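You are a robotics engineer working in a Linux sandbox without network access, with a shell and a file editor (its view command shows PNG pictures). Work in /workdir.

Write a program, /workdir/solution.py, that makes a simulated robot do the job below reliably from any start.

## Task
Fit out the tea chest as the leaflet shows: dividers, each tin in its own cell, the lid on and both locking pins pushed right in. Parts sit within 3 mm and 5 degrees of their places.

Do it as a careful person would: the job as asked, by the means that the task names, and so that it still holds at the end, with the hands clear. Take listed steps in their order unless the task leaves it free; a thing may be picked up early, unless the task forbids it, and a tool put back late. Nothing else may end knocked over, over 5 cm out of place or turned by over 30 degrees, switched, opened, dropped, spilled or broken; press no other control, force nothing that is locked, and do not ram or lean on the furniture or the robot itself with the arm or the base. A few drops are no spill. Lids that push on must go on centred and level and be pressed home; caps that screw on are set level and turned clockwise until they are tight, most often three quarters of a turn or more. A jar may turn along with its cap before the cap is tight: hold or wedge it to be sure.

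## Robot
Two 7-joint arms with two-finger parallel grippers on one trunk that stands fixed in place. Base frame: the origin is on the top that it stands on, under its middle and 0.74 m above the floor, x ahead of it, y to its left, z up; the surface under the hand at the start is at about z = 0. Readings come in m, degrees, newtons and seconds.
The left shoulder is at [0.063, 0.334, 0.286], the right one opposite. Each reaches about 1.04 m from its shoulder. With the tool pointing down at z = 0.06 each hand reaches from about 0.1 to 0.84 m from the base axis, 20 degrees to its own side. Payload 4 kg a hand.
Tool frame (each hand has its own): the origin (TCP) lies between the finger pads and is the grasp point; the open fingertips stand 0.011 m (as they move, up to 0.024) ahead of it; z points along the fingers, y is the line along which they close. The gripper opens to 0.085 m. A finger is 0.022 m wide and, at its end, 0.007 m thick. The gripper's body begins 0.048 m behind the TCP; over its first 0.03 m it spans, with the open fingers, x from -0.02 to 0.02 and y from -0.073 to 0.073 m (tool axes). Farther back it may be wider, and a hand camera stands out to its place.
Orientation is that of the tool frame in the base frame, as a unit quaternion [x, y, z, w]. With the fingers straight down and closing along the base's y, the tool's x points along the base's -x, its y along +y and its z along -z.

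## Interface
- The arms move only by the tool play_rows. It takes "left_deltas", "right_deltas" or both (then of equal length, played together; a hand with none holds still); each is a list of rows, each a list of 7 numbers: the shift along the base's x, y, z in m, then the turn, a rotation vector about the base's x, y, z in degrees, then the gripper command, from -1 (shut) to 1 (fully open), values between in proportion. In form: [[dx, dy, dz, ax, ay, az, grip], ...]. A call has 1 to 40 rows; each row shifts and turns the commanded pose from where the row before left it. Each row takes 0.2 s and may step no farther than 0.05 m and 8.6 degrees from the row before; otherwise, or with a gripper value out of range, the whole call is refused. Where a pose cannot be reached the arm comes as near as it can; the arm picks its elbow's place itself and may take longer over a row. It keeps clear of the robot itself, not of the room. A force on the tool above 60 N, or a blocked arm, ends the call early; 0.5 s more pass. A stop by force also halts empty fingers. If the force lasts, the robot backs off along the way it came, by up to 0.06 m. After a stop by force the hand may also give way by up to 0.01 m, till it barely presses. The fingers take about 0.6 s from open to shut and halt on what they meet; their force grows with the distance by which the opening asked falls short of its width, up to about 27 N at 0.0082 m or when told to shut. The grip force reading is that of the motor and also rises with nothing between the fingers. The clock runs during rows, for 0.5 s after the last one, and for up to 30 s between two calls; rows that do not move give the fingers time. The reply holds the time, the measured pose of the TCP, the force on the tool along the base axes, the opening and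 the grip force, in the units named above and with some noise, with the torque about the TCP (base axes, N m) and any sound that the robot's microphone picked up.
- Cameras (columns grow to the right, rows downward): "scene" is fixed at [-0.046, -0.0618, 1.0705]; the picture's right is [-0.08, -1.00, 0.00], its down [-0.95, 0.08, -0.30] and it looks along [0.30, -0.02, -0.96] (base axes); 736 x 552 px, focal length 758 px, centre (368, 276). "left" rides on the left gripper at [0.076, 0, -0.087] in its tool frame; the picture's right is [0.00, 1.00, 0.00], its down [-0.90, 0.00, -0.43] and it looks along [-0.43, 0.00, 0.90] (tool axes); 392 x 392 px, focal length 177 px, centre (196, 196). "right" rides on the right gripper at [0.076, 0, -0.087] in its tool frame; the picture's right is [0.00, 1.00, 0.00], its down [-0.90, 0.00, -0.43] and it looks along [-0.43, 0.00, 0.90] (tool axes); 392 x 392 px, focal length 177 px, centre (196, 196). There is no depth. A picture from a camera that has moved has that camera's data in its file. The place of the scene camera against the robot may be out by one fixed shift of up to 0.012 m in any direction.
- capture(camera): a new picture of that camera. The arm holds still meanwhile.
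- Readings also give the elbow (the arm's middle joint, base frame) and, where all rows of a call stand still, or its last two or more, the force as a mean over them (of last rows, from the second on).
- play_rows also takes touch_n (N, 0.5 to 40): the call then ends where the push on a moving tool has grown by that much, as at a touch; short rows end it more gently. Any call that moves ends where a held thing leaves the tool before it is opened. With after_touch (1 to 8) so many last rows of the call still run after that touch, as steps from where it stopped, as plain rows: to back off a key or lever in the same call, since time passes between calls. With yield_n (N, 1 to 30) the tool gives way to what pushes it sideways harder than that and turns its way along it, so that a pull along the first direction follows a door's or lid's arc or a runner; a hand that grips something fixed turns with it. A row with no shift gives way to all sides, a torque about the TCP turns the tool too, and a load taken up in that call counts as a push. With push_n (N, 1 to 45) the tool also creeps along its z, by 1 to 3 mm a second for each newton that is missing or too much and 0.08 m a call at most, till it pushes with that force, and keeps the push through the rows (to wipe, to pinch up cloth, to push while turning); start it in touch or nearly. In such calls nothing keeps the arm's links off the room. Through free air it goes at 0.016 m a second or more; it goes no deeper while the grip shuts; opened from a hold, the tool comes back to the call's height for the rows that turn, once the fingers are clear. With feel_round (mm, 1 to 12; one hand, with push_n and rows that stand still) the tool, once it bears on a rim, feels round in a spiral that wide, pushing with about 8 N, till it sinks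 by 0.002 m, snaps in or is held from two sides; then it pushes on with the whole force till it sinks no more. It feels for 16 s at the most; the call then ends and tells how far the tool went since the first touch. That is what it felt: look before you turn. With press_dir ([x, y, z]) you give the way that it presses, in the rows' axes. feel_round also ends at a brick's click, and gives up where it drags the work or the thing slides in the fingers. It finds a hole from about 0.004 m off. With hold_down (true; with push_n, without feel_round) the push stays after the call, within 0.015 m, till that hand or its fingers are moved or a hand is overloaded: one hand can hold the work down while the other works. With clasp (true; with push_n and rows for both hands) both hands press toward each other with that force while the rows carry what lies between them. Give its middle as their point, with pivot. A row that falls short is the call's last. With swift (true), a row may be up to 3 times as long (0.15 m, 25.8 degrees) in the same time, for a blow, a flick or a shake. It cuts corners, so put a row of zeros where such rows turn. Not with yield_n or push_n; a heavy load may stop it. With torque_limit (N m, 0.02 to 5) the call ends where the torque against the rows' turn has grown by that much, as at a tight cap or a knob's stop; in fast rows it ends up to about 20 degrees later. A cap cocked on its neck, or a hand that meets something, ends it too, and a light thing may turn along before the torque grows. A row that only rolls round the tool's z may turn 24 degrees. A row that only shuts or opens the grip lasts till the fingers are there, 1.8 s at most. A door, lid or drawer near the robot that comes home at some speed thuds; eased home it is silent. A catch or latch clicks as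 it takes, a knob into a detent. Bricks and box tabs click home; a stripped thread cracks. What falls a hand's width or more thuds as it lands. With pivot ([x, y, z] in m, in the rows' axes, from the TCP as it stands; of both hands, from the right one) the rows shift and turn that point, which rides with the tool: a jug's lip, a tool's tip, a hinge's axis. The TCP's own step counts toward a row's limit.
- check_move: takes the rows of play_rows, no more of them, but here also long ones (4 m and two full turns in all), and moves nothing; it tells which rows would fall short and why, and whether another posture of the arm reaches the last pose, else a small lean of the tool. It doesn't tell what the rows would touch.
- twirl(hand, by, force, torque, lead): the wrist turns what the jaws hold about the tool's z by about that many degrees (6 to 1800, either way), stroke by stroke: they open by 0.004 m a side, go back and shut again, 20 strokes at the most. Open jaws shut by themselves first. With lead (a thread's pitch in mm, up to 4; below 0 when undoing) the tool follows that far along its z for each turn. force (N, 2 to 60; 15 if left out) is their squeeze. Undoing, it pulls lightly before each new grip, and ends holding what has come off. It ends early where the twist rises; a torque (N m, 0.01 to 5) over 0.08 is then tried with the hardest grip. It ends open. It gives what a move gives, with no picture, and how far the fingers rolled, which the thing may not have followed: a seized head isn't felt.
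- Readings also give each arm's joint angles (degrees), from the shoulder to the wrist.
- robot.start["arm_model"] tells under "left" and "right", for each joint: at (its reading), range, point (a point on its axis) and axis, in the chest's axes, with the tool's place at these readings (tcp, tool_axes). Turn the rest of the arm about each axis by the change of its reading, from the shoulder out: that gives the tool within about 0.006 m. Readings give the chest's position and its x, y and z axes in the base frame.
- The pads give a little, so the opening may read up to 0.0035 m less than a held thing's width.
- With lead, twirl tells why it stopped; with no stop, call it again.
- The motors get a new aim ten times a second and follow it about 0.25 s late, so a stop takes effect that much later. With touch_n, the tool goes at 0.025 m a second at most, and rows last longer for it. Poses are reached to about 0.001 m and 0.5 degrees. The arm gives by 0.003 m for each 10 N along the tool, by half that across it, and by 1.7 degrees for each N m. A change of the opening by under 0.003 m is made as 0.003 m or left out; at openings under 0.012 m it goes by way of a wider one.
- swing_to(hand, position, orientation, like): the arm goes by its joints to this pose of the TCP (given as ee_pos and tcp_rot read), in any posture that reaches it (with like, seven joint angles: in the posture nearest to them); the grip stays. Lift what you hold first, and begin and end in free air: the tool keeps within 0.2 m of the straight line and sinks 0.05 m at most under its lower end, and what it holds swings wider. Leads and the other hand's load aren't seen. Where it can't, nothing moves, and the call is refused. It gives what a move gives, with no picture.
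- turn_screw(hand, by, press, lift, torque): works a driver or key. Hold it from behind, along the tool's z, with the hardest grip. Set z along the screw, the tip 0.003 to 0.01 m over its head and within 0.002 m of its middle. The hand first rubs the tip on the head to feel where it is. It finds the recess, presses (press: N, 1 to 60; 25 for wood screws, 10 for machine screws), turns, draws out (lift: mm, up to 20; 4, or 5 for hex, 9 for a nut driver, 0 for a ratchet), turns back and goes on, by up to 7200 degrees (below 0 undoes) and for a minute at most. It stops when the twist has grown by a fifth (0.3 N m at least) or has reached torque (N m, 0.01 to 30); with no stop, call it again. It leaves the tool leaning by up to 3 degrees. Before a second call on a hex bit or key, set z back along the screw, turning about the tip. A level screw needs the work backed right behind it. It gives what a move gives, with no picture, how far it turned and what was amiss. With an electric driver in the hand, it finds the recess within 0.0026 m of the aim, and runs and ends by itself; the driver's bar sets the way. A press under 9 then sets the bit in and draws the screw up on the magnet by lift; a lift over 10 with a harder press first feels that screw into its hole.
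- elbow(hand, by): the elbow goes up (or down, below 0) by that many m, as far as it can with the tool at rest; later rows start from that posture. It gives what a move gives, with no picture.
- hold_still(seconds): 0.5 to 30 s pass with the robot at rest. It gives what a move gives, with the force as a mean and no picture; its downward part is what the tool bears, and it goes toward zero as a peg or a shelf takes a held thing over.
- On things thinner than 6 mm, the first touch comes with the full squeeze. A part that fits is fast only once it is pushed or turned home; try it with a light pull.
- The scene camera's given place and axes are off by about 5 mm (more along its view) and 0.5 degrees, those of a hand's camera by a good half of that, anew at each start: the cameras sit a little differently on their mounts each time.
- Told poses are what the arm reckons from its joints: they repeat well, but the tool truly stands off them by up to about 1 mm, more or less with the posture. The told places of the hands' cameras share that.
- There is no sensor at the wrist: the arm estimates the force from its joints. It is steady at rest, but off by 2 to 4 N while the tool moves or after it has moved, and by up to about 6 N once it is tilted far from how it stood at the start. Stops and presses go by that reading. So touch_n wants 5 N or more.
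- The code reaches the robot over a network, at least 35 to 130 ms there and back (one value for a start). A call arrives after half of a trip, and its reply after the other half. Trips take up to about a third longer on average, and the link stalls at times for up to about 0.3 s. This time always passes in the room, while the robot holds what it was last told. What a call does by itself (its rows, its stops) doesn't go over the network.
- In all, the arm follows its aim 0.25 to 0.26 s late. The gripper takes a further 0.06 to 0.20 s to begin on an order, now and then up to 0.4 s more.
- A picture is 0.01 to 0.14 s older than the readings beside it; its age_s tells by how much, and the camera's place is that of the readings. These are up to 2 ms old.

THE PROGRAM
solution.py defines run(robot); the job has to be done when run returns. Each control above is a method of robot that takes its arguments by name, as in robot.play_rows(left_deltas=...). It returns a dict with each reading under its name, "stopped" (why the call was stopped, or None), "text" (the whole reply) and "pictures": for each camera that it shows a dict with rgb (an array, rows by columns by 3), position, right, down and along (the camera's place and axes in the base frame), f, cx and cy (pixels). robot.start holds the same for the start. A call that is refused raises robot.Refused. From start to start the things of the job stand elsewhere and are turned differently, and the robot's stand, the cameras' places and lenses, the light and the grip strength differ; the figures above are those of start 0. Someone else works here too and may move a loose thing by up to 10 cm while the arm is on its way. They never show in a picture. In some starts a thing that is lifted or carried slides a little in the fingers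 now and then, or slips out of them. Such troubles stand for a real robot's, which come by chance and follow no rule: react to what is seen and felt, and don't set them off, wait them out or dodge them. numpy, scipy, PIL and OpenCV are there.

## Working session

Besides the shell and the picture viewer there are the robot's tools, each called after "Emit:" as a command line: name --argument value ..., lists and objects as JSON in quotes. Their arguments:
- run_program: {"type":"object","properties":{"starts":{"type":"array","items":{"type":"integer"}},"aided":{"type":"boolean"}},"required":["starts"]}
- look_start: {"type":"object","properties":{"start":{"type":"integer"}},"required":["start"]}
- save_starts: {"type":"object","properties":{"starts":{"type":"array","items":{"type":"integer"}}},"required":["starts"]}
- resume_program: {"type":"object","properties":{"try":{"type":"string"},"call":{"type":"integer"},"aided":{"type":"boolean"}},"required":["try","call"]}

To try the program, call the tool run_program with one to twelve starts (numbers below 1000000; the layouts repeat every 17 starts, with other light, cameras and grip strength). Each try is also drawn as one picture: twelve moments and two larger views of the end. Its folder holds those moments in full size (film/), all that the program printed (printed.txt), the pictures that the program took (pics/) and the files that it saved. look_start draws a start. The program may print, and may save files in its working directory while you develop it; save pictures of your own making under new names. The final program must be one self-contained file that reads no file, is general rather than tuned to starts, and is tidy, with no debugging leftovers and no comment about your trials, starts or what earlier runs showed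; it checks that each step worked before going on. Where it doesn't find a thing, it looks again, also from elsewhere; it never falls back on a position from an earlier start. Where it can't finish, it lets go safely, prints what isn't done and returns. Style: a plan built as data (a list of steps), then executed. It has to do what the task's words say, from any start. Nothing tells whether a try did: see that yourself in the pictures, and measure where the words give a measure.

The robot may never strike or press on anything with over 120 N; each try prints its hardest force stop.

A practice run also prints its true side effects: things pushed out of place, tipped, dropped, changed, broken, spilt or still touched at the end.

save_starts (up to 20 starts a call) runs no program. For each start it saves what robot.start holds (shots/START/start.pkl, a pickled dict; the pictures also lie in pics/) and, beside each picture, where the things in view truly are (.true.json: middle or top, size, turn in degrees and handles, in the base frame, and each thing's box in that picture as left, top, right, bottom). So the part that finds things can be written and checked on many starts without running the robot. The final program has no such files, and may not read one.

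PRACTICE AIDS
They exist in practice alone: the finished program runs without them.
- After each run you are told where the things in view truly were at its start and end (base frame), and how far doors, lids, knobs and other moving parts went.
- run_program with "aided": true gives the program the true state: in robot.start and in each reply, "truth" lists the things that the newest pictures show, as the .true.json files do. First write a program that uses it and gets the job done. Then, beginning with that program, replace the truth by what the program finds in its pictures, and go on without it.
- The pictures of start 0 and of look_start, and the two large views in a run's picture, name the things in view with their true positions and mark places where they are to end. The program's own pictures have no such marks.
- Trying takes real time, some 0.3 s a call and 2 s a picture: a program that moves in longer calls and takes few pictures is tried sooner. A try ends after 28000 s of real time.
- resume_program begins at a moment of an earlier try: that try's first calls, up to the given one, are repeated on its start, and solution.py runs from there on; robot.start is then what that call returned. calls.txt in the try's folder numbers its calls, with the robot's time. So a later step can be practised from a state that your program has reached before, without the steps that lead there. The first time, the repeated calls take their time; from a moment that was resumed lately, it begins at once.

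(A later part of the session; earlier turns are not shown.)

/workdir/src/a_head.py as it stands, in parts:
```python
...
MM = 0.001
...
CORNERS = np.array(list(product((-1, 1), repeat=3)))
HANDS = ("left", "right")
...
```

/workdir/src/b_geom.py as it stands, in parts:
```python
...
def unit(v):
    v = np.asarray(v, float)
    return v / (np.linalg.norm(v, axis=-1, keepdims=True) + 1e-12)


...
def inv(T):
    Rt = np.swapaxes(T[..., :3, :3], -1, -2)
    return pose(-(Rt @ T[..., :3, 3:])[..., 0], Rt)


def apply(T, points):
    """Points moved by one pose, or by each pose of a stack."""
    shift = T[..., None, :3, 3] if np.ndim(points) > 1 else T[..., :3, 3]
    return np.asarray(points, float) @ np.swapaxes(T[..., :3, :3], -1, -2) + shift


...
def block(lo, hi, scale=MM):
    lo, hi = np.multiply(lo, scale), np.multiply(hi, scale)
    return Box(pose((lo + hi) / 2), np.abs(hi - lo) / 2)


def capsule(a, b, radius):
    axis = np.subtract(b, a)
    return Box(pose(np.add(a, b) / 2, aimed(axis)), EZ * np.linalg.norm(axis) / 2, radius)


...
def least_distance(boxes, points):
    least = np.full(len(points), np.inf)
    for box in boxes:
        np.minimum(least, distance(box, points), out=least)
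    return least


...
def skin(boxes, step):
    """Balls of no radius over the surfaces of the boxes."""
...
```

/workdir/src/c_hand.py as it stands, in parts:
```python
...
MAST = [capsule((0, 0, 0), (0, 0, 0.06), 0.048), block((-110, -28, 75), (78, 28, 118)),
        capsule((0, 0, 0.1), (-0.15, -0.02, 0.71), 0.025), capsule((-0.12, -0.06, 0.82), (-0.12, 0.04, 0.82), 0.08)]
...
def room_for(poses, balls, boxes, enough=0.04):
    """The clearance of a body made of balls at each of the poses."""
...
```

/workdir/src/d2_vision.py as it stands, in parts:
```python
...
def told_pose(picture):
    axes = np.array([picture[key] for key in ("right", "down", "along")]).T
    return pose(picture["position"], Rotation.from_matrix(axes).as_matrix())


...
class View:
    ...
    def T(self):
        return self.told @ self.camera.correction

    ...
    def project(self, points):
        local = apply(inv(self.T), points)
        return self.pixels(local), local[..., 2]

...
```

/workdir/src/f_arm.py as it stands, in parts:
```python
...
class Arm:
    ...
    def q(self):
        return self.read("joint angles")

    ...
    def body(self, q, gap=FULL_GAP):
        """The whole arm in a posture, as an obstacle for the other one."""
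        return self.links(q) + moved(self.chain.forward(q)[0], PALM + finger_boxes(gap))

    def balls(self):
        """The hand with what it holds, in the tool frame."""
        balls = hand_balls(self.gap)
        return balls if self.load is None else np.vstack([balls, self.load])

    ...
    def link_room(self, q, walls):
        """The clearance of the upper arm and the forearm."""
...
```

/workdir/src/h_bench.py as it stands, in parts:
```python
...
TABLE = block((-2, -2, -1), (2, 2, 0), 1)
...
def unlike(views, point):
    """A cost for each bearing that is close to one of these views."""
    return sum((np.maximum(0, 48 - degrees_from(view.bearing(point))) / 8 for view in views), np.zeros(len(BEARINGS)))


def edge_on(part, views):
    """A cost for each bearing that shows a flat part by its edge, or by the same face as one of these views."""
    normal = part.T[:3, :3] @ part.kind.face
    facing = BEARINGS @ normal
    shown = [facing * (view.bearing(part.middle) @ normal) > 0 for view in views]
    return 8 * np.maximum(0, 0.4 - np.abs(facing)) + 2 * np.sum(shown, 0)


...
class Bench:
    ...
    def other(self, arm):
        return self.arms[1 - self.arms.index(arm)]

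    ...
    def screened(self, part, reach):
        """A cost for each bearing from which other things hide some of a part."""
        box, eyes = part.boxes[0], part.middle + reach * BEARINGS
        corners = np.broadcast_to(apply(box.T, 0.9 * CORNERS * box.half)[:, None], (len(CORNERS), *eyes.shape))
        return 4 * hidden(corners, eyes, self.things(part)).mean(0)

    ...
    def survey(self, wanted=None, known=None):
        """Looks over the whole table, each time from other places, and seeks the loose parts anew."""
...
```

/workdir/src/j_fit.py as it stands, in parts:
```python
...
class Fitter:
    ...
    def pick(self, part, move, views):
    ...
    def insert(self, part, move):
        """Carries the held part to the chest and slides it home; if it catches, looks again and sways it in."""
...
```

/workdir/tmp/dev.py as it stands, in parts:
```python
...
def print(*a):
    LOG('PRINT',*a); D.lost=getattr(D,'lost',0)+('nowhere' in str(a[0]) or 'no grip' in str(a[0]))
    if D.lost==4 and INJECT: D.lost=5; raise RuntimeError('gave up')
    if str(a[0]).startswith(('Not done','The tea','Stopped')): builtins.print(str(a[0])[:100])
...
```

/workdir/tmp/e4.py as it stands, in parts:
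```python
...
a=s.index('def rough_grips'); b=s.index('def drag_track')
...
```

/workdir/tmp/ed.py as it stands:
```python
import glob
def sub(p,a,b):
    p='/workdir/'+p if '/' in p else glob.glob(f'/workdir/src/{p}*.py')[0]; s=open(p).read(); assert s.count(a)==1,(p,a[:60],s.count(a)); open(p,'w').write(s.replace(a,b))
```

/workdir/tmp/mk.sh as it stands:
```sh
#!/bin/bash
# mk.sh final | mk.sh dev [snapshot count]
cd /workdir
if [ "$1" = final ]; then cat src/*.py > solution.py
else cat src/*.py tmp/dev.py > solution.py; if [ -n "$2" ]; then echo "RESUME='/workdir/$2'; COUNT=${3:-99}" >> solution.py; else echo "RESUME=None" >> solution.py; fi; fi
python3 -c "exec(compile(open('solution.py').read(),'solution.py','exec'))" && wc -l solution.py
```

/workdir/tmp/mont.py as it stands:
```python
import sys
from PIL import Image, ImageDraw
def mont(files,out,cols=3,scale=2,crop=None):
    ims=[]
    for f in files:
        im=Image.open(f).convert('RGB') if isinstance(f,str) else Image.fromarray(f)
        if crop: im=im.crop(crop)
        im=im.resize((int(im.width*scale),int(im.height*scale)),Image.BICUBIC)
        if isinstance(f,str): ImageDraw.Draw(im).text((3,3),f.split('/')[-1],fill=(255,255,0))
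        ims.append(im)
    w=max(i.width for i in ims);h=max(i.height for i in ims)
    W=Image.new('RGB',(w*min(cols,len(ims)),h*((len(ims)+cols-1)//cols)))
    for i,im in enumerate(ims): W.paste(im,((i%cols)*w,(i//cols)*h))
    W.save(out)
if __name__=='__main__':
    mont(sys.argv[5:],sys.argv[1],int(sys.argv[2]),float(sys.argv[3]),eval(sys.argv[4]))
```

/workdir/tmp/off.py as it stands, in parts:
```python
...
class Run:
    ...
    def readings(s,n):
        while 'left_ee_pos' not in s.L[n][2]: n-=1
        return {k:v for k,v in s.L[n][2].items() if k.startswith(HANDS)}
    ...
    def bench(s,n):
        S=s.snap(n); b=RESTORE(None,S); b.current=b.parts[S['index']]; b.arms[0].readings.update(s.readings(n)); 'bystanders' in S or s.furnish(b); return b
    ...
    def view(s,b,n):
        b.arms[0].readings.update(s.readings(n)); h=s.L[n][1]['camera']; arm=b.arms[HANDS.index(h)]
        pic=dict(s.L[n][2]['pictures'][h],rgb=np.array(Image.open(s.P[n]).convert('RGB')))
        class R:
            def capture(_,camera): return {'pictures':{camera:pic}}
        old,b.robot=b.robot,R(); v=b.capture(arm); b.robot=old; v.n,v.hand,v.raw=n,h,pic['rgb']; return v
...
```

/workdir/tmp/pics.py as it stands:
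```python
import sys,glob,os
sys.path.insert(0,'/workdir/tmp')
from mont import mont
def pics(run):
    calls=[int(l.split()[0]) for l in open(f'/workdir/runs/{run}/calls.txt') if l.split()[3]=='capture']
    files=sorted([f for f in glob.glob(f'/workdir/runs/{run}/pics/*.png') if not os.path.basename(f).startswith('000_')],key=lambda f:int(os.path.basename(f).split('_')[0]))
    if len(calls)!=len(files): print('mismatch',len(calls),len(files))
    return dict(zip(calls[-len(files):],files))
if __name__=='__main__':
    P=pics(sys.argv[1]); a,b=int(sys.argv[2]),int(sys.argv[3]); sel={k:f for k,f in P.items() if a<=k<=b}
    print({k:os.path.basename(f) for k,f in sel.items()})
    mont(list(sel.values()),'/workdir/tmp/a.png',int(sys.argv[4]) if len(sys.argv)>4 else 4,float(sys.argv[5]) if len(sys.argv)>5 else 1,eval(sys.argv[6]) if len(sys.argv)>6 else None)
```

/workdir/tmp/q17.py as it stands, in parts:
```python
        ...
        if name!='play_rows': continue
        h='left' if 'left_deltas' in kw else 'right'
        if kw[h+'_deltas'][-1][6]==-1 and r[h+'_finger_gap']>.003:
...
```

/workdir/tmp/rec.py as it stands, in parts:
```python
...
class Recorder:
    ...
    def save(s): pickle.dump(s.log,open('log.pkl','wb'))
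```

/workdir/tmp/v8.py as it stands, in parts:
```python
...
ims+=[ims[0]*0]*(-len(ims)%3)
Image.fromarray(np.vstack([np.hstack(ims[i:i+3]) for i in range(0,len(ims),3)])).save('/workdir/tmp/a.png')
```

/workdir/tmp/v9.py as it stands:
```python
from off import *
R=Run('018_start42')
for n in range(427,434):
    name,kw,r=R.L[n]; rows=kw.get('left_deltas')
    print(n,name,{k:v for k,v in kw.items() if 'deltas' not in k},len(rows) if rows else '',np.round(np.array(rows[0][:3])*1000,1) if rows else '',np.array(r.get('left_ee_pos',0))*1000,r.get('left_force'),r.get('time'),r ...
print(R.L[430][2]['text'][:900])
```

View /workdir/tmp/a.png

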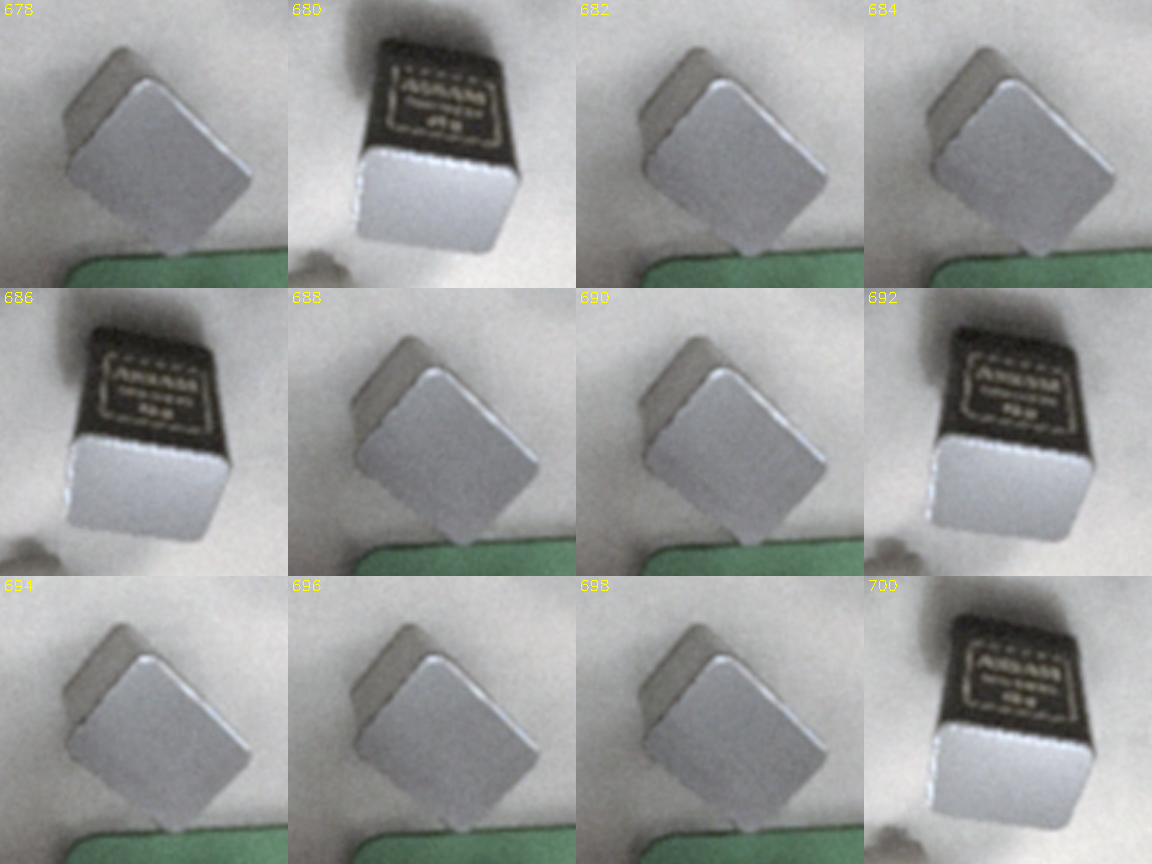

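```bash
cd /workdir/tmp && python - <<'EOF'
from ed import sub
sub('h_','''        views = []
        for _ in range(10):
            if not part.boxes:
                self.survey(part)
                views = []
''','''        views, taken = [], []
        for _ in range(10):
            if not part.boxes:
                self.survey(part)
                views, taken = [], []
''')
sub('h_','''            costs = unlike(views, middle) + edge_on(part, views[-1:]) + self.screened(part, reach)
''','''            costs = unlike(views, middle) + edge_on(part, views[-1:]) + self.screened(part, reach)
            costs += unlike([view for view in taken if view not in views], middle) / 2
''')
sub('h_','''            views = views[-2:] + [view] if view else views
            if view and len(views) < 2:
''','''            if view:
                views, taken = views[-2:] + [view], taken + [view]
            if view and len(views) < 2:
''')
EOF
a=$(grep -n "===== black" ../runs/023_start128/dev.txt | cut -d: -f1); b=$(grep -n "===== purple" ../runs/023_start128/dev.txt | cut -d: -f1); sed -n "${a},${b}p" ../runs/023_start128/dev.txt | grep -v "  survey .*\(divider\|lid\| pin\|purple\|pink\|white\)\|  flat" | sed 's/stopped in row.*as was asked/touch/' | cut -c1-190
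```

```text
[406 864s c82] ===== black tin
[411 873s c83] locate [ -24.6 -238.1   31.6] y67.4 t0.0 2 views merit 0.58 | truth d=[ 0.4 -0.1 -0.4] y66.0 t0
[411 873s c85] choose left cost 5.8 tilts 15/15 w47 open65 drop14 home=True [233.8  25.1  41.5] y89.8 t0.0 
[425 910s c94] grasped gap 47.2 held-nominal [ 0.  -0.1 -0.3] | truth d=[ 0.3 -0.6 -0.5] y67.0 t0
[428 916s c94] INJECTED DROP [ 107.9 -155.3  139.4] y71.3 t3.8
[429 917s c94]    SOUND ['heard: thud']
[430 919s c94] RECOVER Slipped('it slipped out of the fingers')
[432 922s c94] PRINT black tin: it slipped out of the fingers
[442 945s c96] locate [ 169.2 -126.3   25. ] y100.7 t91.9 3 views merit 0.36 | truth d=[-0.8 -0.3  1. ] y100.0 t91
[442 945s c103] choose right cost 1.8 tilts 15/0 w63 open81 drop0 home=False [ 69.8 100.1  18.5] y90.0 t90.0 
[450 964s c104] grasped gap 63.2 held-nominal [ 0.3 -0.5  0. ] | truth d=[0.4 0.4 0.5] y100.0 t91
[456 976s c104]    stop: touch [ 69.5 100.8  37.5] F [-1.7, -1.5, 3.0] touch 8
[459 980s c104] put_down [ 69.5 101.1  19. ] y89.8 t90.1 | truth d=[0.5 0.1 0. ] y90.0 t90
[468 1002s c105] locate [ 69.  100.7  18.5] y89.6 t90.0 2 views merit 0.34 | truth d=[ 0.  -0.3 -0.5] y90.0 t90
[468 1002s c107] choose right cost 3.9 tilts 45/45 w47 open65 drop0 home=False [369.8 130.1  31.5] y180.0 t0.0 
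[477 1026s c107]    stop: touch [116.4 100.7  48.8] F [-1.5, -4.1, 2.1] touch 9
[477 1026s c107] RECOVER Setback('the right hand met something')
[480 1030s c107] PRINT black tin: the right hand met something
[488 1049s c109] locate [ 69.1 100.6  18.5] y89.7 t90.0 2 views merit 0.37 | truth d=[ 0.1 -0.4 -0.5] y90.0 t90
[488 1049s c110] choose right cost 4.6 tilts 45/45 w47 open65 drop0 home=False [369.8 -49.9  31.5] y0.0 t0.0 
[498 1071s c111] RECOVER Setback('the right hand fell short of its aim')
[501 1075s c111] PRINT black tin: the right hand fell short of its aim
[509 1094s c112] locate [ 69.5 100.9  18.5] y89.4 t90.0 2 views merit 0.39 | truth d=[ 0.5 -0.1 -0.5] y90.0 t90
[509 1094s c114] choose right cost 4.9 tilts 45/45 w47 open65 drop0 home=False [ 69.8 100.1  31.5] y-45.0 t0.0 
[519 1115s c115] RECOVER Setback('the right hand fell short of its aim')
[522 1119s c115] PRINT black tin: the right hand fell short of its aim
[530 1136s c116] locate [ 69.5 100.9  18.5] y89.5 t90.0 2 views merit 0.42 | truth d=[ 0.5 -0.1 -0.5] y90.0 t90
[530 1136s c118] choose left cost 5.1 tilts 30/60 w47 open65 drop0 home=False [369.8 -49.9  31.5] y0.0 t0.0 
[539 1154s c118] grasped gap 47.2 held-nominal [ 0.   0.  -0.2] | truth d=[ 0.7 -0.4 -0.5] y89.0 t90
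[546 1175s c119]    stop: touch [369.5 -32.5  59.7] F [2.1, -2.1, -0.4] touch 8
[549 1179s c119] put_down [369.6 -50.7  31.4] y-0.0 t0.3 | truth d=[ 0.6  0.3 -0.6] y0.0 t0
[557 1199s c120]   chest moved [-2.5  0.3] 0.1 2 views
[557 1199s c120] locate [368.9 -50.6  31.5] y0.4 t0.0 2 views merit 0.21 | truth d=[-0.1  0.4 -0.5] y0.0 t0
[557 1199s c124] choose left cost 4.2 tilts 0/0 w37 open55 drop12 home=True [231.3  25.4  41.5] y-90.2 t0.0 
[567 1220s c125] grasped gap 36.7 held-nominal [ 0.5  0.  -0.2] | truth d=[-0.8  0.4 -0.5] y0.0 t0
[571 1228s c125]   chest moved [2.6 1. ] 0.3 1 views
[575 1234s c125]   stroke True sway 0.0 part-goal [-0.2 -0.3 12. ] F [ 1.  -2.7 -1.2] gap 36.7
[582 1242s c126]   shortfall -0.3 [-0.5 -0.3  0. ] [0.  0.  0.1] | truth d=[ 0.2  0.5 -0.5] y-90.0 t0
[582 1242s c126] confirm True
[582 1242s c126] fit_in black tin True
[582 1242s c126] ===== purple tin
```

```bash
cd /workdir/tmp && cat > q18.py <<'EOF'
from off import *
R=Run(sys.argv[1]); lo,hi=map(int,sys.argv[2:4]); b=R.bench(lo)
for n in range(lo,hi):
    name,kw,r=R.L[n]
    if name=='capture': print(n,'cap'); continue
    h=kw.get('hand') or ('left' if 'left_deltas' in kw else 'right'); a=b.arms[HANDS.index(h)]; b.arms[0].readings.update(R.readings(n))
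    rows=np.array(kw.get(h+'_deltas',[[0]*7])); o=b.other(a)
    print(n,name[:5],h,(a.T[:3,3]*1000).round(1),'z',a.T[:3,2].round(2).tolist(),'asked',(rows[:,:3].sum(0)*1000).round(1),'F',r[h+'_force'],'q',a.q.round(),'link mast/other/col %.0f %.0f'%(a.link_room(a.q,MAST)*1000,a.link_room(a.q,o.body(o.q))*1000),'hand mast %.0f col %.0f'%(room_for(a.T,a.balls(),MAST)*1000,room_for(a.T,a.balls(),a.column)*1000),(r.get('stopped') or '')[:40])
EOF
python q18.py 023_start128 469 480; python q18.py 023_start128 491 499; python - <<'EOF'
import sys; sys.path.insert(0,'/workdir/tmp')
from off import *
R=Run('023_start128'); print(R.L[496][2].keys()); 
EOF
python pics.py 023_start128 465 520 6 0.6
```

```text
469 swing left [437.7  -4.2 447.8] z [0.52, -0.38, -0.76] asked [0 0 0] F [1.8, -1.0, -0.9] q [57. -1. 12. 96.  8. 46. 78.] link mast/other/col 40 40 hand mast 40 col 40 
470 swing left [470.4 329.1 891.2] z [0.98, -0.0, -0.18] asked [0 0 0] F [-0.1, 0.1, -2.4] q [  1. -12.   0.  50.   0.  62.  79.] link mast/other/col 40 40 hand mast 40 col 40 
471 play_ right [ 470.7 -328.3  891.9] z [0.98, 0.0, -0.17] asked [0. 0. 0.] F [-1.9, 1.0, -1.4] q [  1. -12.   0.  50.   1.  62.   1.] link mast/other/col 40 40 hand mast 40 col 40 
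472 swing right [129.1 100.3 126.1] z [-0.71, 0.01, -0.7] asked [0 0 0] F [0.1, -2.6, 2.0] q [ 53.  46.  -5.  91. -35.  73. 142.] link mast/other/col 40 40 hand mast 40 col 40 
473 play_ right [130.8  99.8  61.7] z [-0.71, 0.01, -0.7] asked [  0.7  -0.1 -64.4] F [-2.0, -2.6, 1.4] q [ 53.  54.  -5.  92. -36.  67. 147.] link mast/other/col 40 40 hand mast 40 col 40 
474 play_ right [130.5 100.3  61.9] z [-0.7, -0.0, -0.71] asked [-0.5  0.2  0. ] F [-1.0, -2.7, 2.0] q [ 53.  53.  -5.  92. -35.  68. 146.] link mast/other/col 40 40 hand mast 40 col 40 
475 cap
476 play_ right [130.4 100.1  61.8] z [-0.71, 0.0, -0.71] asked [-0.3 -0.2 -0.1] F [-0.7, -2.7, 2.1] q [ 53.  53.  -5.  92. -36.  68. 146.] link mast/other/col 40 40 hand mast 40 col 40 
477 play_ right [116.4 100.7  48.8] z [-0.7, 0.0, -0.72] asked [-28.6   0.2 -28.3] F [-1.5, -4.1, 2.1] q [ 55.  54.  -5.  94. -37.  64. 147.] link mast/other/col 40 40 hand mast 40 col 40 stopped in row 3 (right hand): the force
478 play_ right [116.5 100.5  48.7] z [-0.7, 0.01, -0.71] asked [0. 0. 0.] F [-1.8, -2.1, 1.5] q [ 54.  54.  -5.  94. -37.  64. 148.] link mast/other/col 40 40 hand mast 40 col 40 
479 play_ right [137.8 100.   70.5] z [-0.7, 0.01, -0.71] asked [21.1 -0.2 21.3] F [-2.7, -2.5, 2.1] q [ 53.  52.  -4.  91. -35.  68. 146.] link mast/other/col 40 40 hand mast 40 col 40 
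491 play_ right [ 471.  -328.7  891.4] z [0.99, 0.0, -0.17] asked [0. 0. 0.] F [-3.0, 1.4, -1.9] q [  1. -12.   0.  50.   0.  62. 142.] link mast/other/col 40 40 hand mast 40 col 40 
492 swing right [105.5 100.3 126.5] z [-0.7, 0.0, -0.71] asked [0 0 0] F [-0.8, -2.7, 1.5] q [ 56.  45.  -4.  94. -36.  71. 142.] link mast/other/col 40 40 hand mast 30 col 40 
493 play_ right [106.7 100.5  60.9] z [-0.71, -0.0, -0.71] asked [  0.8   0.1 -64.8] F [-1.6, -2.8, 2.4] q [ 56.  53.  -4.  94. -38.  66. 147.] link mast/other/col 40 40 hand mast 34 col 40 
494 cap
495 play_ right [106.7 100.1  62.2] z [-0.71, 0.01, -0.71] asked [-0.3 -0.3  0.4] F [-1.3, -2.5, 2.8] q [ 55.  52.  -4.  95. -38.  65. 147.] link mast/other/col 40 40 hand mast 33 col 40 
496 play_ right [ 80.3 101.1  35.3] z [-0.7, 0.01, -0.71] asked [-28.5   0.3 -28.5] F [0.3, -3.8, 9.8] q [ 57.  54.  -6.  98. -40.  59. 148.] link mast/other/col 40 40 hand mast 19 col 40 
497 play_ right [ 79.5 101.3  35. ] z [-0.7, 0.01, -0.72] asked [-2.4 -0.7 -1.8] F [3.0, -2.9, 12.6] q [ 57.  54.  -6.  98. -40.  58. 149.] link mast/other/col 40 40 hand mast 19 col 40 
498 play_ right [ 79.1 101.7  35.2] z [-0.7, 0.01, -0.72] asked [-1.6 -0.9 -1.5] F [3.6, -1.6, 16.1] q [ 57.  54.  -6.  98. -40.  59. 148.] link mast/other/col 40 40 hand mast 18 col 40 
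dict_keys(['stopped', 'time', 'left_ee_pos', 'left_tcp_rot', 'left_force', 'left_torque', 'left_finger_gap', 'left_grip_force', 'left_joint angles', 'left_elbow', 'right_ee_pos', 'right_tcp_rot', 'right_force', 'right_torque', 'right_finger_gap', 'right_grip_force', 'right_joint angles', 'right_elbow', "right joints allow a turn about the tool's z of", 'chest position', 'chest axes', 'truth', 'pictures'])
{465: '515_left.png', 468: '518_left.png', 475: '525_right.png', 485: '536_left.png', 488: '539_left.png', 494: '545_right.png', 506: '557_left.png', 509: '561_left.png', 515: '567_right.png'}
```

View /workdir/tmp/a.png

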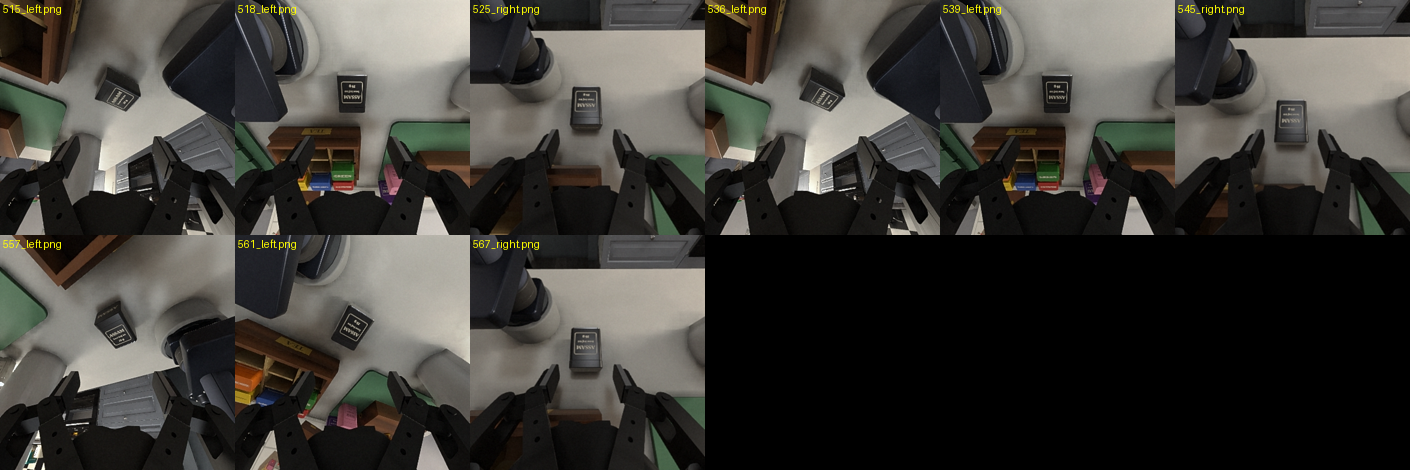

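```bash
cd /workdir/tmp && cat > q19.py <<'EOF'
from off import *
R=Run(sys.argv[1])
for n in map(int,sys.argv[2:]):
    b=R.bench(n); name,kw,r=R.L[n]; h=kw.get('hand') or ('left' if 'left_deltas' in kw else 'right'); a=b.arms[HANDS.index(h)]; B=a.balls(); P=apply(a.T,B[:,:3])
    print(n,'gap',a.gap,'F',r[h+'_force'],'tq',r[h+'_torque'],'tool x',a.T[:3,0].round(2).tolist())
    F,Q=np.array(r[h+'_force']),np.array(r[h+'_torque']); print('  line of action through (tool frame)',(a.T[:3,:3].T@np.cross(F,Q)/(F@F)*1000).round(),'dir',(a.T[:3,:3].T@unit(F)).round(2).tolist())
    for nm,boxes in [(p.name,p.boxes) for p in [b.chest]+b.parts]+[('mast',MAST),('mats',b.mats),('table',[TABLE])]:
        if not boxes: continue
        d=least_distance(boxes,P)-B[:,3]; i=d.argmin()
        if d[i]<.025: print('  ',nm,'%.1f'%(d[i]*1000),(B[i]*1000).round(),(P[i]*1000).round())
EOF
python q19.py 023_start128 477 496 498 519; python q18.py 023_start128 516 520
```

```text
477 gap 0.0651 F [-1.5, -4.1, 2.1] tq [0.62, -0.37, -0.77] tool x [-0.72, 0.01, 0.7]
  line of action through (tool frame) [ -28.    7. -211.] dir [0.52, -0.85, -0.1]
   chest 7.6 [-13. -35. -36.   7.] [150.  65.  66.]
   left short divider 17.7 [-13. -35. -36.   7.] [150.  65.  66.]
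   green tin 19.1 [ -8.   0. -95.  28.] [188. 100. 111.]
496 gap 0.0651 F [0.3, -3.8, 9.8] tq [0.48, -1.2, -0.64] tool x [-0.71, 0.01, 0.7]
  line of action through (tool frame) [-82.  46. -99.] dir [0.63, -0.36, -0.69]
   chest 13.9 [ -8. -25. -95.  28.] [152.  75.  97.]
   mast 18.9 [  7. -58. -33.   8.] [97. 42. 63.]
   table 15.1 [-11. -40.  17.   0.] [75. 62. 15.]
498 gap 0.0651 F [3.6, -1.6, 16.1] tq [0.32, -1.7, -0.58] tool x [-0.72, 0.01, 0.7]
  line of action through (tool frame) [-88.  28. -57.] dir [0.52, -0.1, -0.85]
   chest 14.5 [ -8.   0. -95.  28.] [151. 101.  98.]
   mast 18.0 [  7. -58. -33.   8.] [96. 43. 63.]
   table 14.9 [-11.  40.  17.   0.] [ 75. 141.  15.]
519 gap 0.0651 F [3.6, -5.0, 15.5] tq [0.62, -1.53, -0.72] tool x [-0.71, 0.0, 0.7]
  line of action through (tool frame) [-76.  45. -63.] dir [0.5, -0.3, -0.81]
   chest 13.0 [ -8. -25. -95.  28.] [163.  75.  97.]
   left short divider 23.6 [ -8. -25. -95.  28.] [163.  75.  97.]
   green tin 20.4 [   0.    0. -125.   43.] [179. 100. 124.]
   table 15.3 [-11. -40.  17.   0.] [86. 61. 15.]
516 play_ right [119.  100.4  62.5] z [-0.7, 0.01, -0.71] asked [-0.2 -0.4  0.2] F [-0.5, -3.0, 2.2] q [ 54.  53.  -4.  93. -37.  66. 147.] link mast/other/col 40 40 hand mast 40 col 40 
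517 play_ right [ 92.7 100.7  35.8] z [-0.7, 0.01, -0.71] asked [-28.5   0.1 -28.6] F [1.2, -3.8, 8.5] q [ 56.  55.  -6.  96. -39.  60. 148.] link mast/other/col 40 40 hand mast 29 col 40 
518 play_ right [ 91.7 101.   34.2] z [-0.69, 0.01, -0.72] asked [-2.4 -0.3 -2.3] F [3.1, -6.2, 12.6] q [ 56.  54.  -6.  97. -39.  59. 148.] link mast/other/col 40 40 hand mast 28 col 40 
519 play_ right [ 90.8 100.8  35.6] z [-0.7, 0.01, -0.71] asked [-1.4 -0.6 -0.7] F [3.6, -5.0, 15.5] q [ 56.  55.  -6.  96. -39.  60. 148.] link mast/other/col 40 40 hand mast 27 col 40 
```

View /workdir/tmp/a.png

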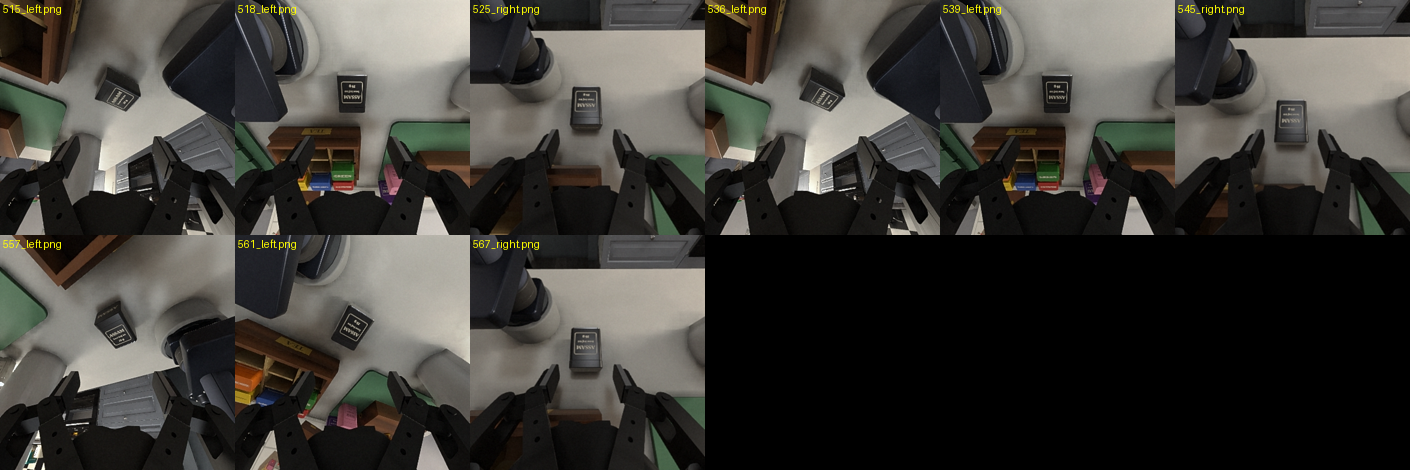

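```bash
cd /workdir/tmp && sed -i 's/^Image.fromarray/ims+=[ims[0]*0]*(-len(ims)%3)\nImage.fromarray/; s/\[:int(os.environ.get(.N.,6))\*3:3\]/[:6]/' v9.py && python v9.py 023_start128 023_start122 023_start126 023_start121 023_start127 019_start56 019_start61
```

```text
023_start128 232 right
023_start128 190 right
023_start127 209 right
023_start127 295 right
023_start126 99 right
023_start127 111 right
```

View /workdir/tmp/a.png

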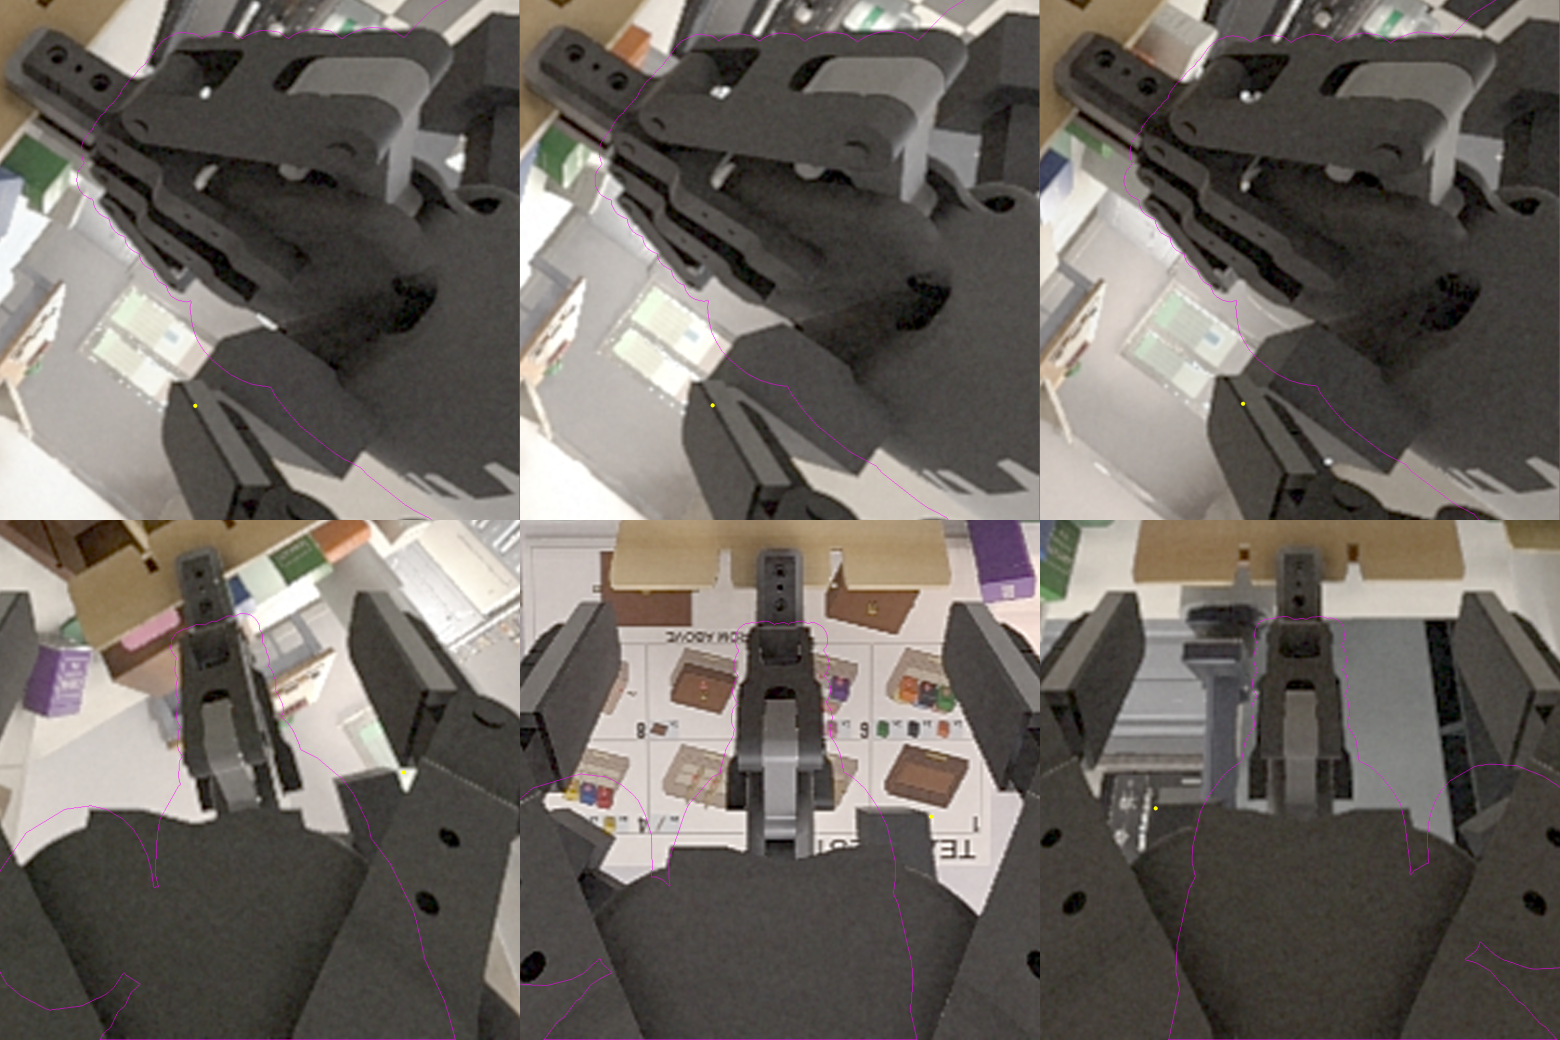

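```bash
cd /workdir/tmp && cat > v10.py <<'EOF'
from off import *
BOX=block(*eval(sys.argv[1])); c=[]
for run in sys.argv[2:]:
    R=Run(run); b=R.bench(R.snaps[0])
    for n in R.caps:
        b.arms[0].readings.update(R.readings(n)); h=R.L[n][1]['camera']; a=b.arms[HANDS.index(h)]; o=b.other(a)
        cam=told_pose(R.L[n][2]['pictures'][h]); p=apply(o.T,np.array([-.045,0,-.105])); l=apply(inv(cam),p)
        if l[2]>.05 and np.abs(l[:2]/l[2]).max()<.9 and l[1]/l[2]<.1 and np.linalg.norm(l)<.4:
            c.append((np.linalg.norm(l),run,n,o.T[:3,:3].T@unit(cam[:3,3]-p)))
c.sort(key=lambda x:x[0]); pick=[]
for x in c:
    if x[3][0]<.3 and all(x[3]@y[3]<.96 for y in pick): pick.append(x)
ims=[]
for dist,run,n,d in pick[:6]:
    R=Run(run); b=R.bench(n); v=R.view(b,n); o=b.other(b.arms[HANDS.index(v.hand)]); sc=5
    im=cv2.resize(np.clip((v.raw/255.)**.5*255,0,255).astype(np.uint8),None,fx=sc,fy=sc,interpolation=cv2.INTER_CUBIC)
    uv,_=v.project(apply(o.T@BOX.T,CORNERS*BOX.half)); uv=((uv+.5)*sc).astype(int)
    for i in range(8):
        for j in (1,2,4):
            if i&j==0: cv2.line(im,tuple(uv[i]),tuple(uv[i|j]),(255,255,0),1)
    uv,_=v.project(apply(o.T,np.array([-.03,0,-.105]))); H=int(np.clip(12/dist,40,100)); u,w=(np.clip(uv,H,392-H)*sc).astype(int); ims.append(cv2.resize(im[w-H*sc:w+H*sc,u-H*sc:u+H*sc],(500,500),interpolation=cv2.INTER_AREA)); print(run,n,v.hand,round(dist,2),d.round(2).tolist())
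ims+=[ims[0]*0]*(-len(ims)%3)
Image.fromarray(np.vstack([np.hstack(ims[i:i+3]) for i in range(0,len(ims),3)])).save('/workdir/tmp/a.png')
EOF
python v10.py "(-56,-11,-128),(-30,11,-85)" 023_start12{1,2,3,4,5,6,7,8} 019_start56 019_start61 021_start71 021_start78
```

```text
023_start122 166 right 0.21 [0.26, 0.75, 0.61]
```

View /workdir/tmp/a.png

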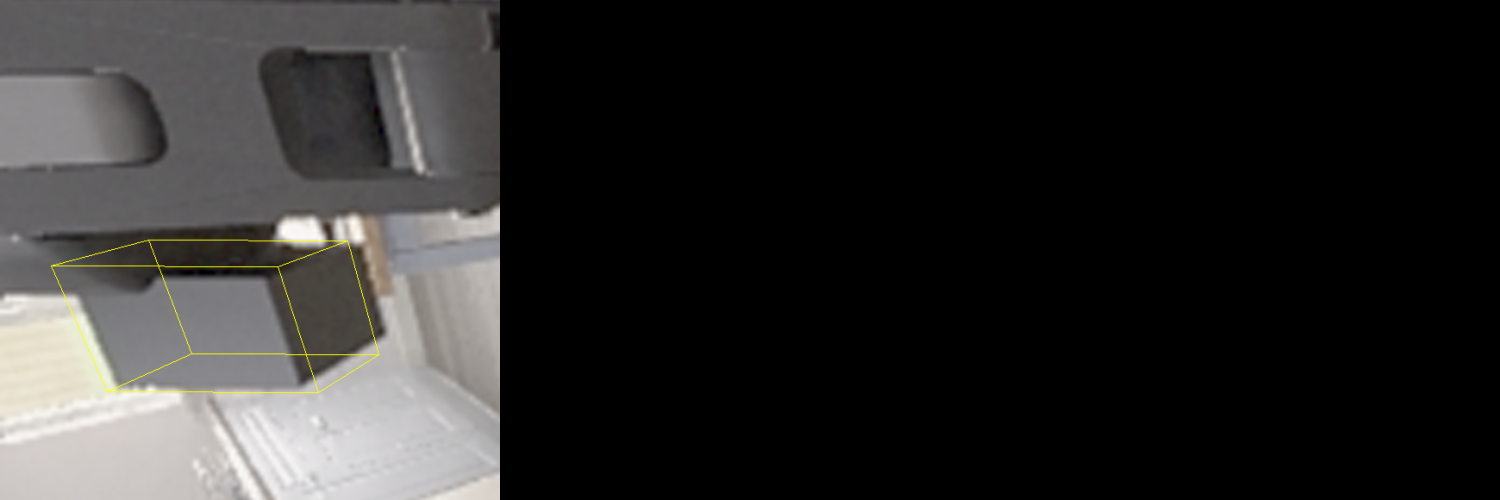

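```bash
cd /workdir/tmp && sed -i 's/l\[1\]\/l\[2\]<.1 and np.linalg.norm(l)<.4/l[1]\/l[2]<.4 and np.linalg.norm(l)<.5/; s/x\[3\]\[0\]<.3/x[3][0]<.35/; s/<.96/<.985/' v10.py && python v10.py "(-56,-15,-126),(-33,15,-85)" 023_start12{1,2,3,4,5,6,7,8} 019_start56 019_start61 021_start71 021_start78
```

```text
023_start128 232 right 0.15 [-0.23, -0.9, 0.38]
023_start122 166 right 0.21 [0.26, 0.75, 0.61]
021_start71 352 left 0.21 [0.33, -0.73, 0.6]
021_start71 369 right 0.22 [0.21, -0.96, 0.17]
```

View /workdir/tmp/a.png

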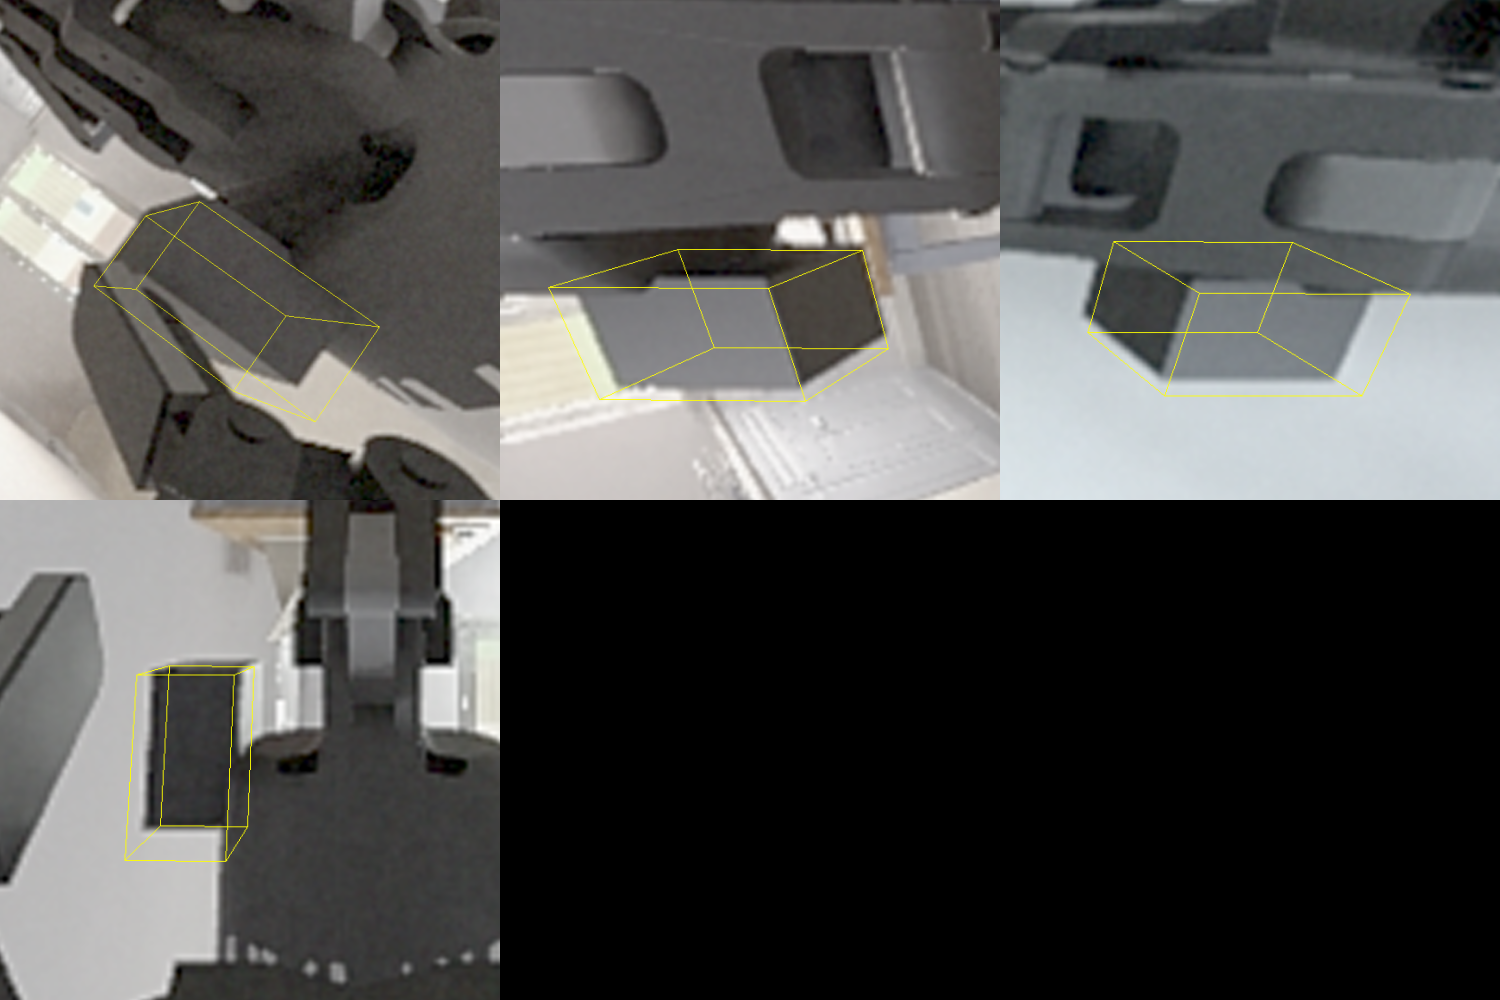

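```bash
cd /workdir/tmp && python - <<'EOF'
from ed import sub
sub('c_','''PALM = [block((-20, -75, -105), (20, 75, -28)), block((40, -45, -175), (103, 45, -80)),
''','''SIDE_BOX = block((-54, -15, -121), (-31, 15, -84))
PALM = [block((-20, -75, -105), (20, 75, -28)), block((40, -45, -175), (103, 45, -80)), SIDE_BOX,
''')
sub('c_','''    return np.array(balls) * MM
''','''    return np.vstack([np.array(balls) * MM, skin([SIDE_BOX], 14 * MM)])
''')
EOF
python q19.py 023_start128 477 496 498 519 | grep -v line; cat mksnap.py; sed -n '671,675p' ../runs/023_start127/calls.txt; grep -c REFUSED ../runs/023_start127/dev.txt
```

```text
477 gap 0.0651 F [-1.5, -4.1, 2.1] tq [0.62, -0.37, -0.77] tool x [-0.72, 0.01, 0.7]
   chest 7.6 [-13. -35. -36.   7.] [150.  65.  66.]
   front long divider 21.4 [-54.   5. -84.   0.] [214. 105.  71.]
   left short divider 17.7 [-13. -35. -36.   7.] [150.  65.  66.]
   green tin 2.0 [-54.  -5. -84.   0.] [214.  95.  71.]
496 gap 0.0651 F [0.3, -3.8, 9.8] tq [0.48, -1.2, -0.64] tool x [-0.71, 0.01, 0.7]
   chest 2.7 [-54.  15. -84.   0.] [178. 115.  57.]
   green tin 16.0 [ -54.    5. -121.    0.] [204. 105.  84.]
   mast 18.9 [  7. -58. -33.   8.] [97. 42. 63.]
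   table 15.1 [-11. -40.  17.   0.] [75. 62. 15.]
498 gap 0.0651 F [3.6, -1.6, 16.1] tq [0.32, -1.7, -0.58] tool x [-0.72, 0.01, 0.7]
   chest 3.0 [-54.  15. -84.   0.] [177. 115.  58.]
   green tin 17.3 [ -54.    5. -121.    0.] [202. 105.  84.]
   mast 18.0 [  7. -58. -33.   8.] [96. 43. 63.]
   table 14.9 [-11.  40.  17.   0.] [ 75. 141.  15.]
519 gap 0.0651 F [3.6, -5.0, 15.5] tq [0.62, -1.53, -0.72] tool x [-0.71, 0.0, 0.7]
   chest 2.8 [-54.  15. -84.   0.] [188. 115.  57.]
   front long divider 20.3 [-54. -15. -96.   0.] [197.  85.  66.]
   left short divider 23.6 [ -8. -25. -95.  28.] [163.  75.  97.]
   green tin 10.2 [ -54.   -5. -109.    0.] [206.  95.  75.]
   table 15.3 [-11. -40.  17.   0.] [86. 61. 15.]
# mksnap.py RUN CALL x y z yaw tilt : a snapshot for resuming at any call
from t9 import *
run,n=sys.argv[1],int(sys.argv[2]); R=Run(run); S=R.snap(n); x=list(map(float,sys.argv[3:]))
if 'mats' not in S:
    M,F=mats(R,open(R.dir+'/dev.txt').read()); S['mats']=[tuple(m) for m in M]; S['fixtures']=[tuple(f) for f in F]
S['n']=n; S['readings']=R.readings(n); S['arms']=[S['readings'][h+'_finger_gap'] for h in HANDS]; S['lifted']={PLAN[S['index']].colour}
if x: S['parts'][S['index']+1]=(S['parts'][S['index']+1][0],False,pose(np.array(x[:3])/1000,turn(EZ,x[3])@turn(EX,x[4])))
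pickle.dump(S,open('/workdir/tmp/snap.pkl','wb')); print(PLAN[S['index']].name,R.L[n][0],[r for r,_ in R.ref if r<=n])
671 1494.2 s play_rows
672 1495.4 s play_rows
673 1496.8 s play_rows
674 1500.2 s swing_to
675 1502.9 s swing_to
0
```

```bash
cd /workdir/tmp && python - <<'EOF'
from ed import sub
sub('c_','''SIDE_BOX = block((-54, -15, -121), (-31, 15, -84))
PALM = [block((-20, -75, -105), (20, 75, -28)), block((40, -45, -175), (103, 45, -80)), SIDE_BOX,
        capsule(''','''PALM = [block((-20, -75, -105), (20, 75, -28)), block((40, -45, -175), (103, 45, -80)),
        block((-54, -15, -121), (-31, 15, -84)), capsule(''')
sub('c_','''    return np.vstack([np.array(balls) * MM, skin([SIDE_BOX], 14 * MM)])
''','''    balls += product((-48, -38), (-9, 0, 9), (-90, -102, -115), [9])
    return np.array(balls) * MM
''')
EOF
python q19.py 023_start128 477 496 498 519 | grep "chest\|green"; python mksnap.py 023_start127 673 73.1 105.4 31.3 48.8 180; ./mk.sh dev tmp/snap.pkl 1
```

```text
   chest 7.6 [-13. -35. -36.   7.] [150.  65.  66.]
   green tin -1.8 [-48.   0. -90.   9.] [214. 100.  80.]
   chest 0.3 [-48.   9. -90.   9.] [178. 109.  66.]
   green tin 14.0 [ -48.    0. -115.    9.] [195. 100.  84.]
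   chest 0.6 [-48.   9. -90.   9.] [176. 109.  66.]
   green tin 15.4 [ -48.    0. -115.    9.] [194. 100.  84.]
   chest 0.4 [-48.   9. -90.   9.] [188. 109.  66.]
   green tin 5.5 [ -48.    0. -115.    9.] [206. 100.  84.]
black tin play_rows []
2649 solution.py
```

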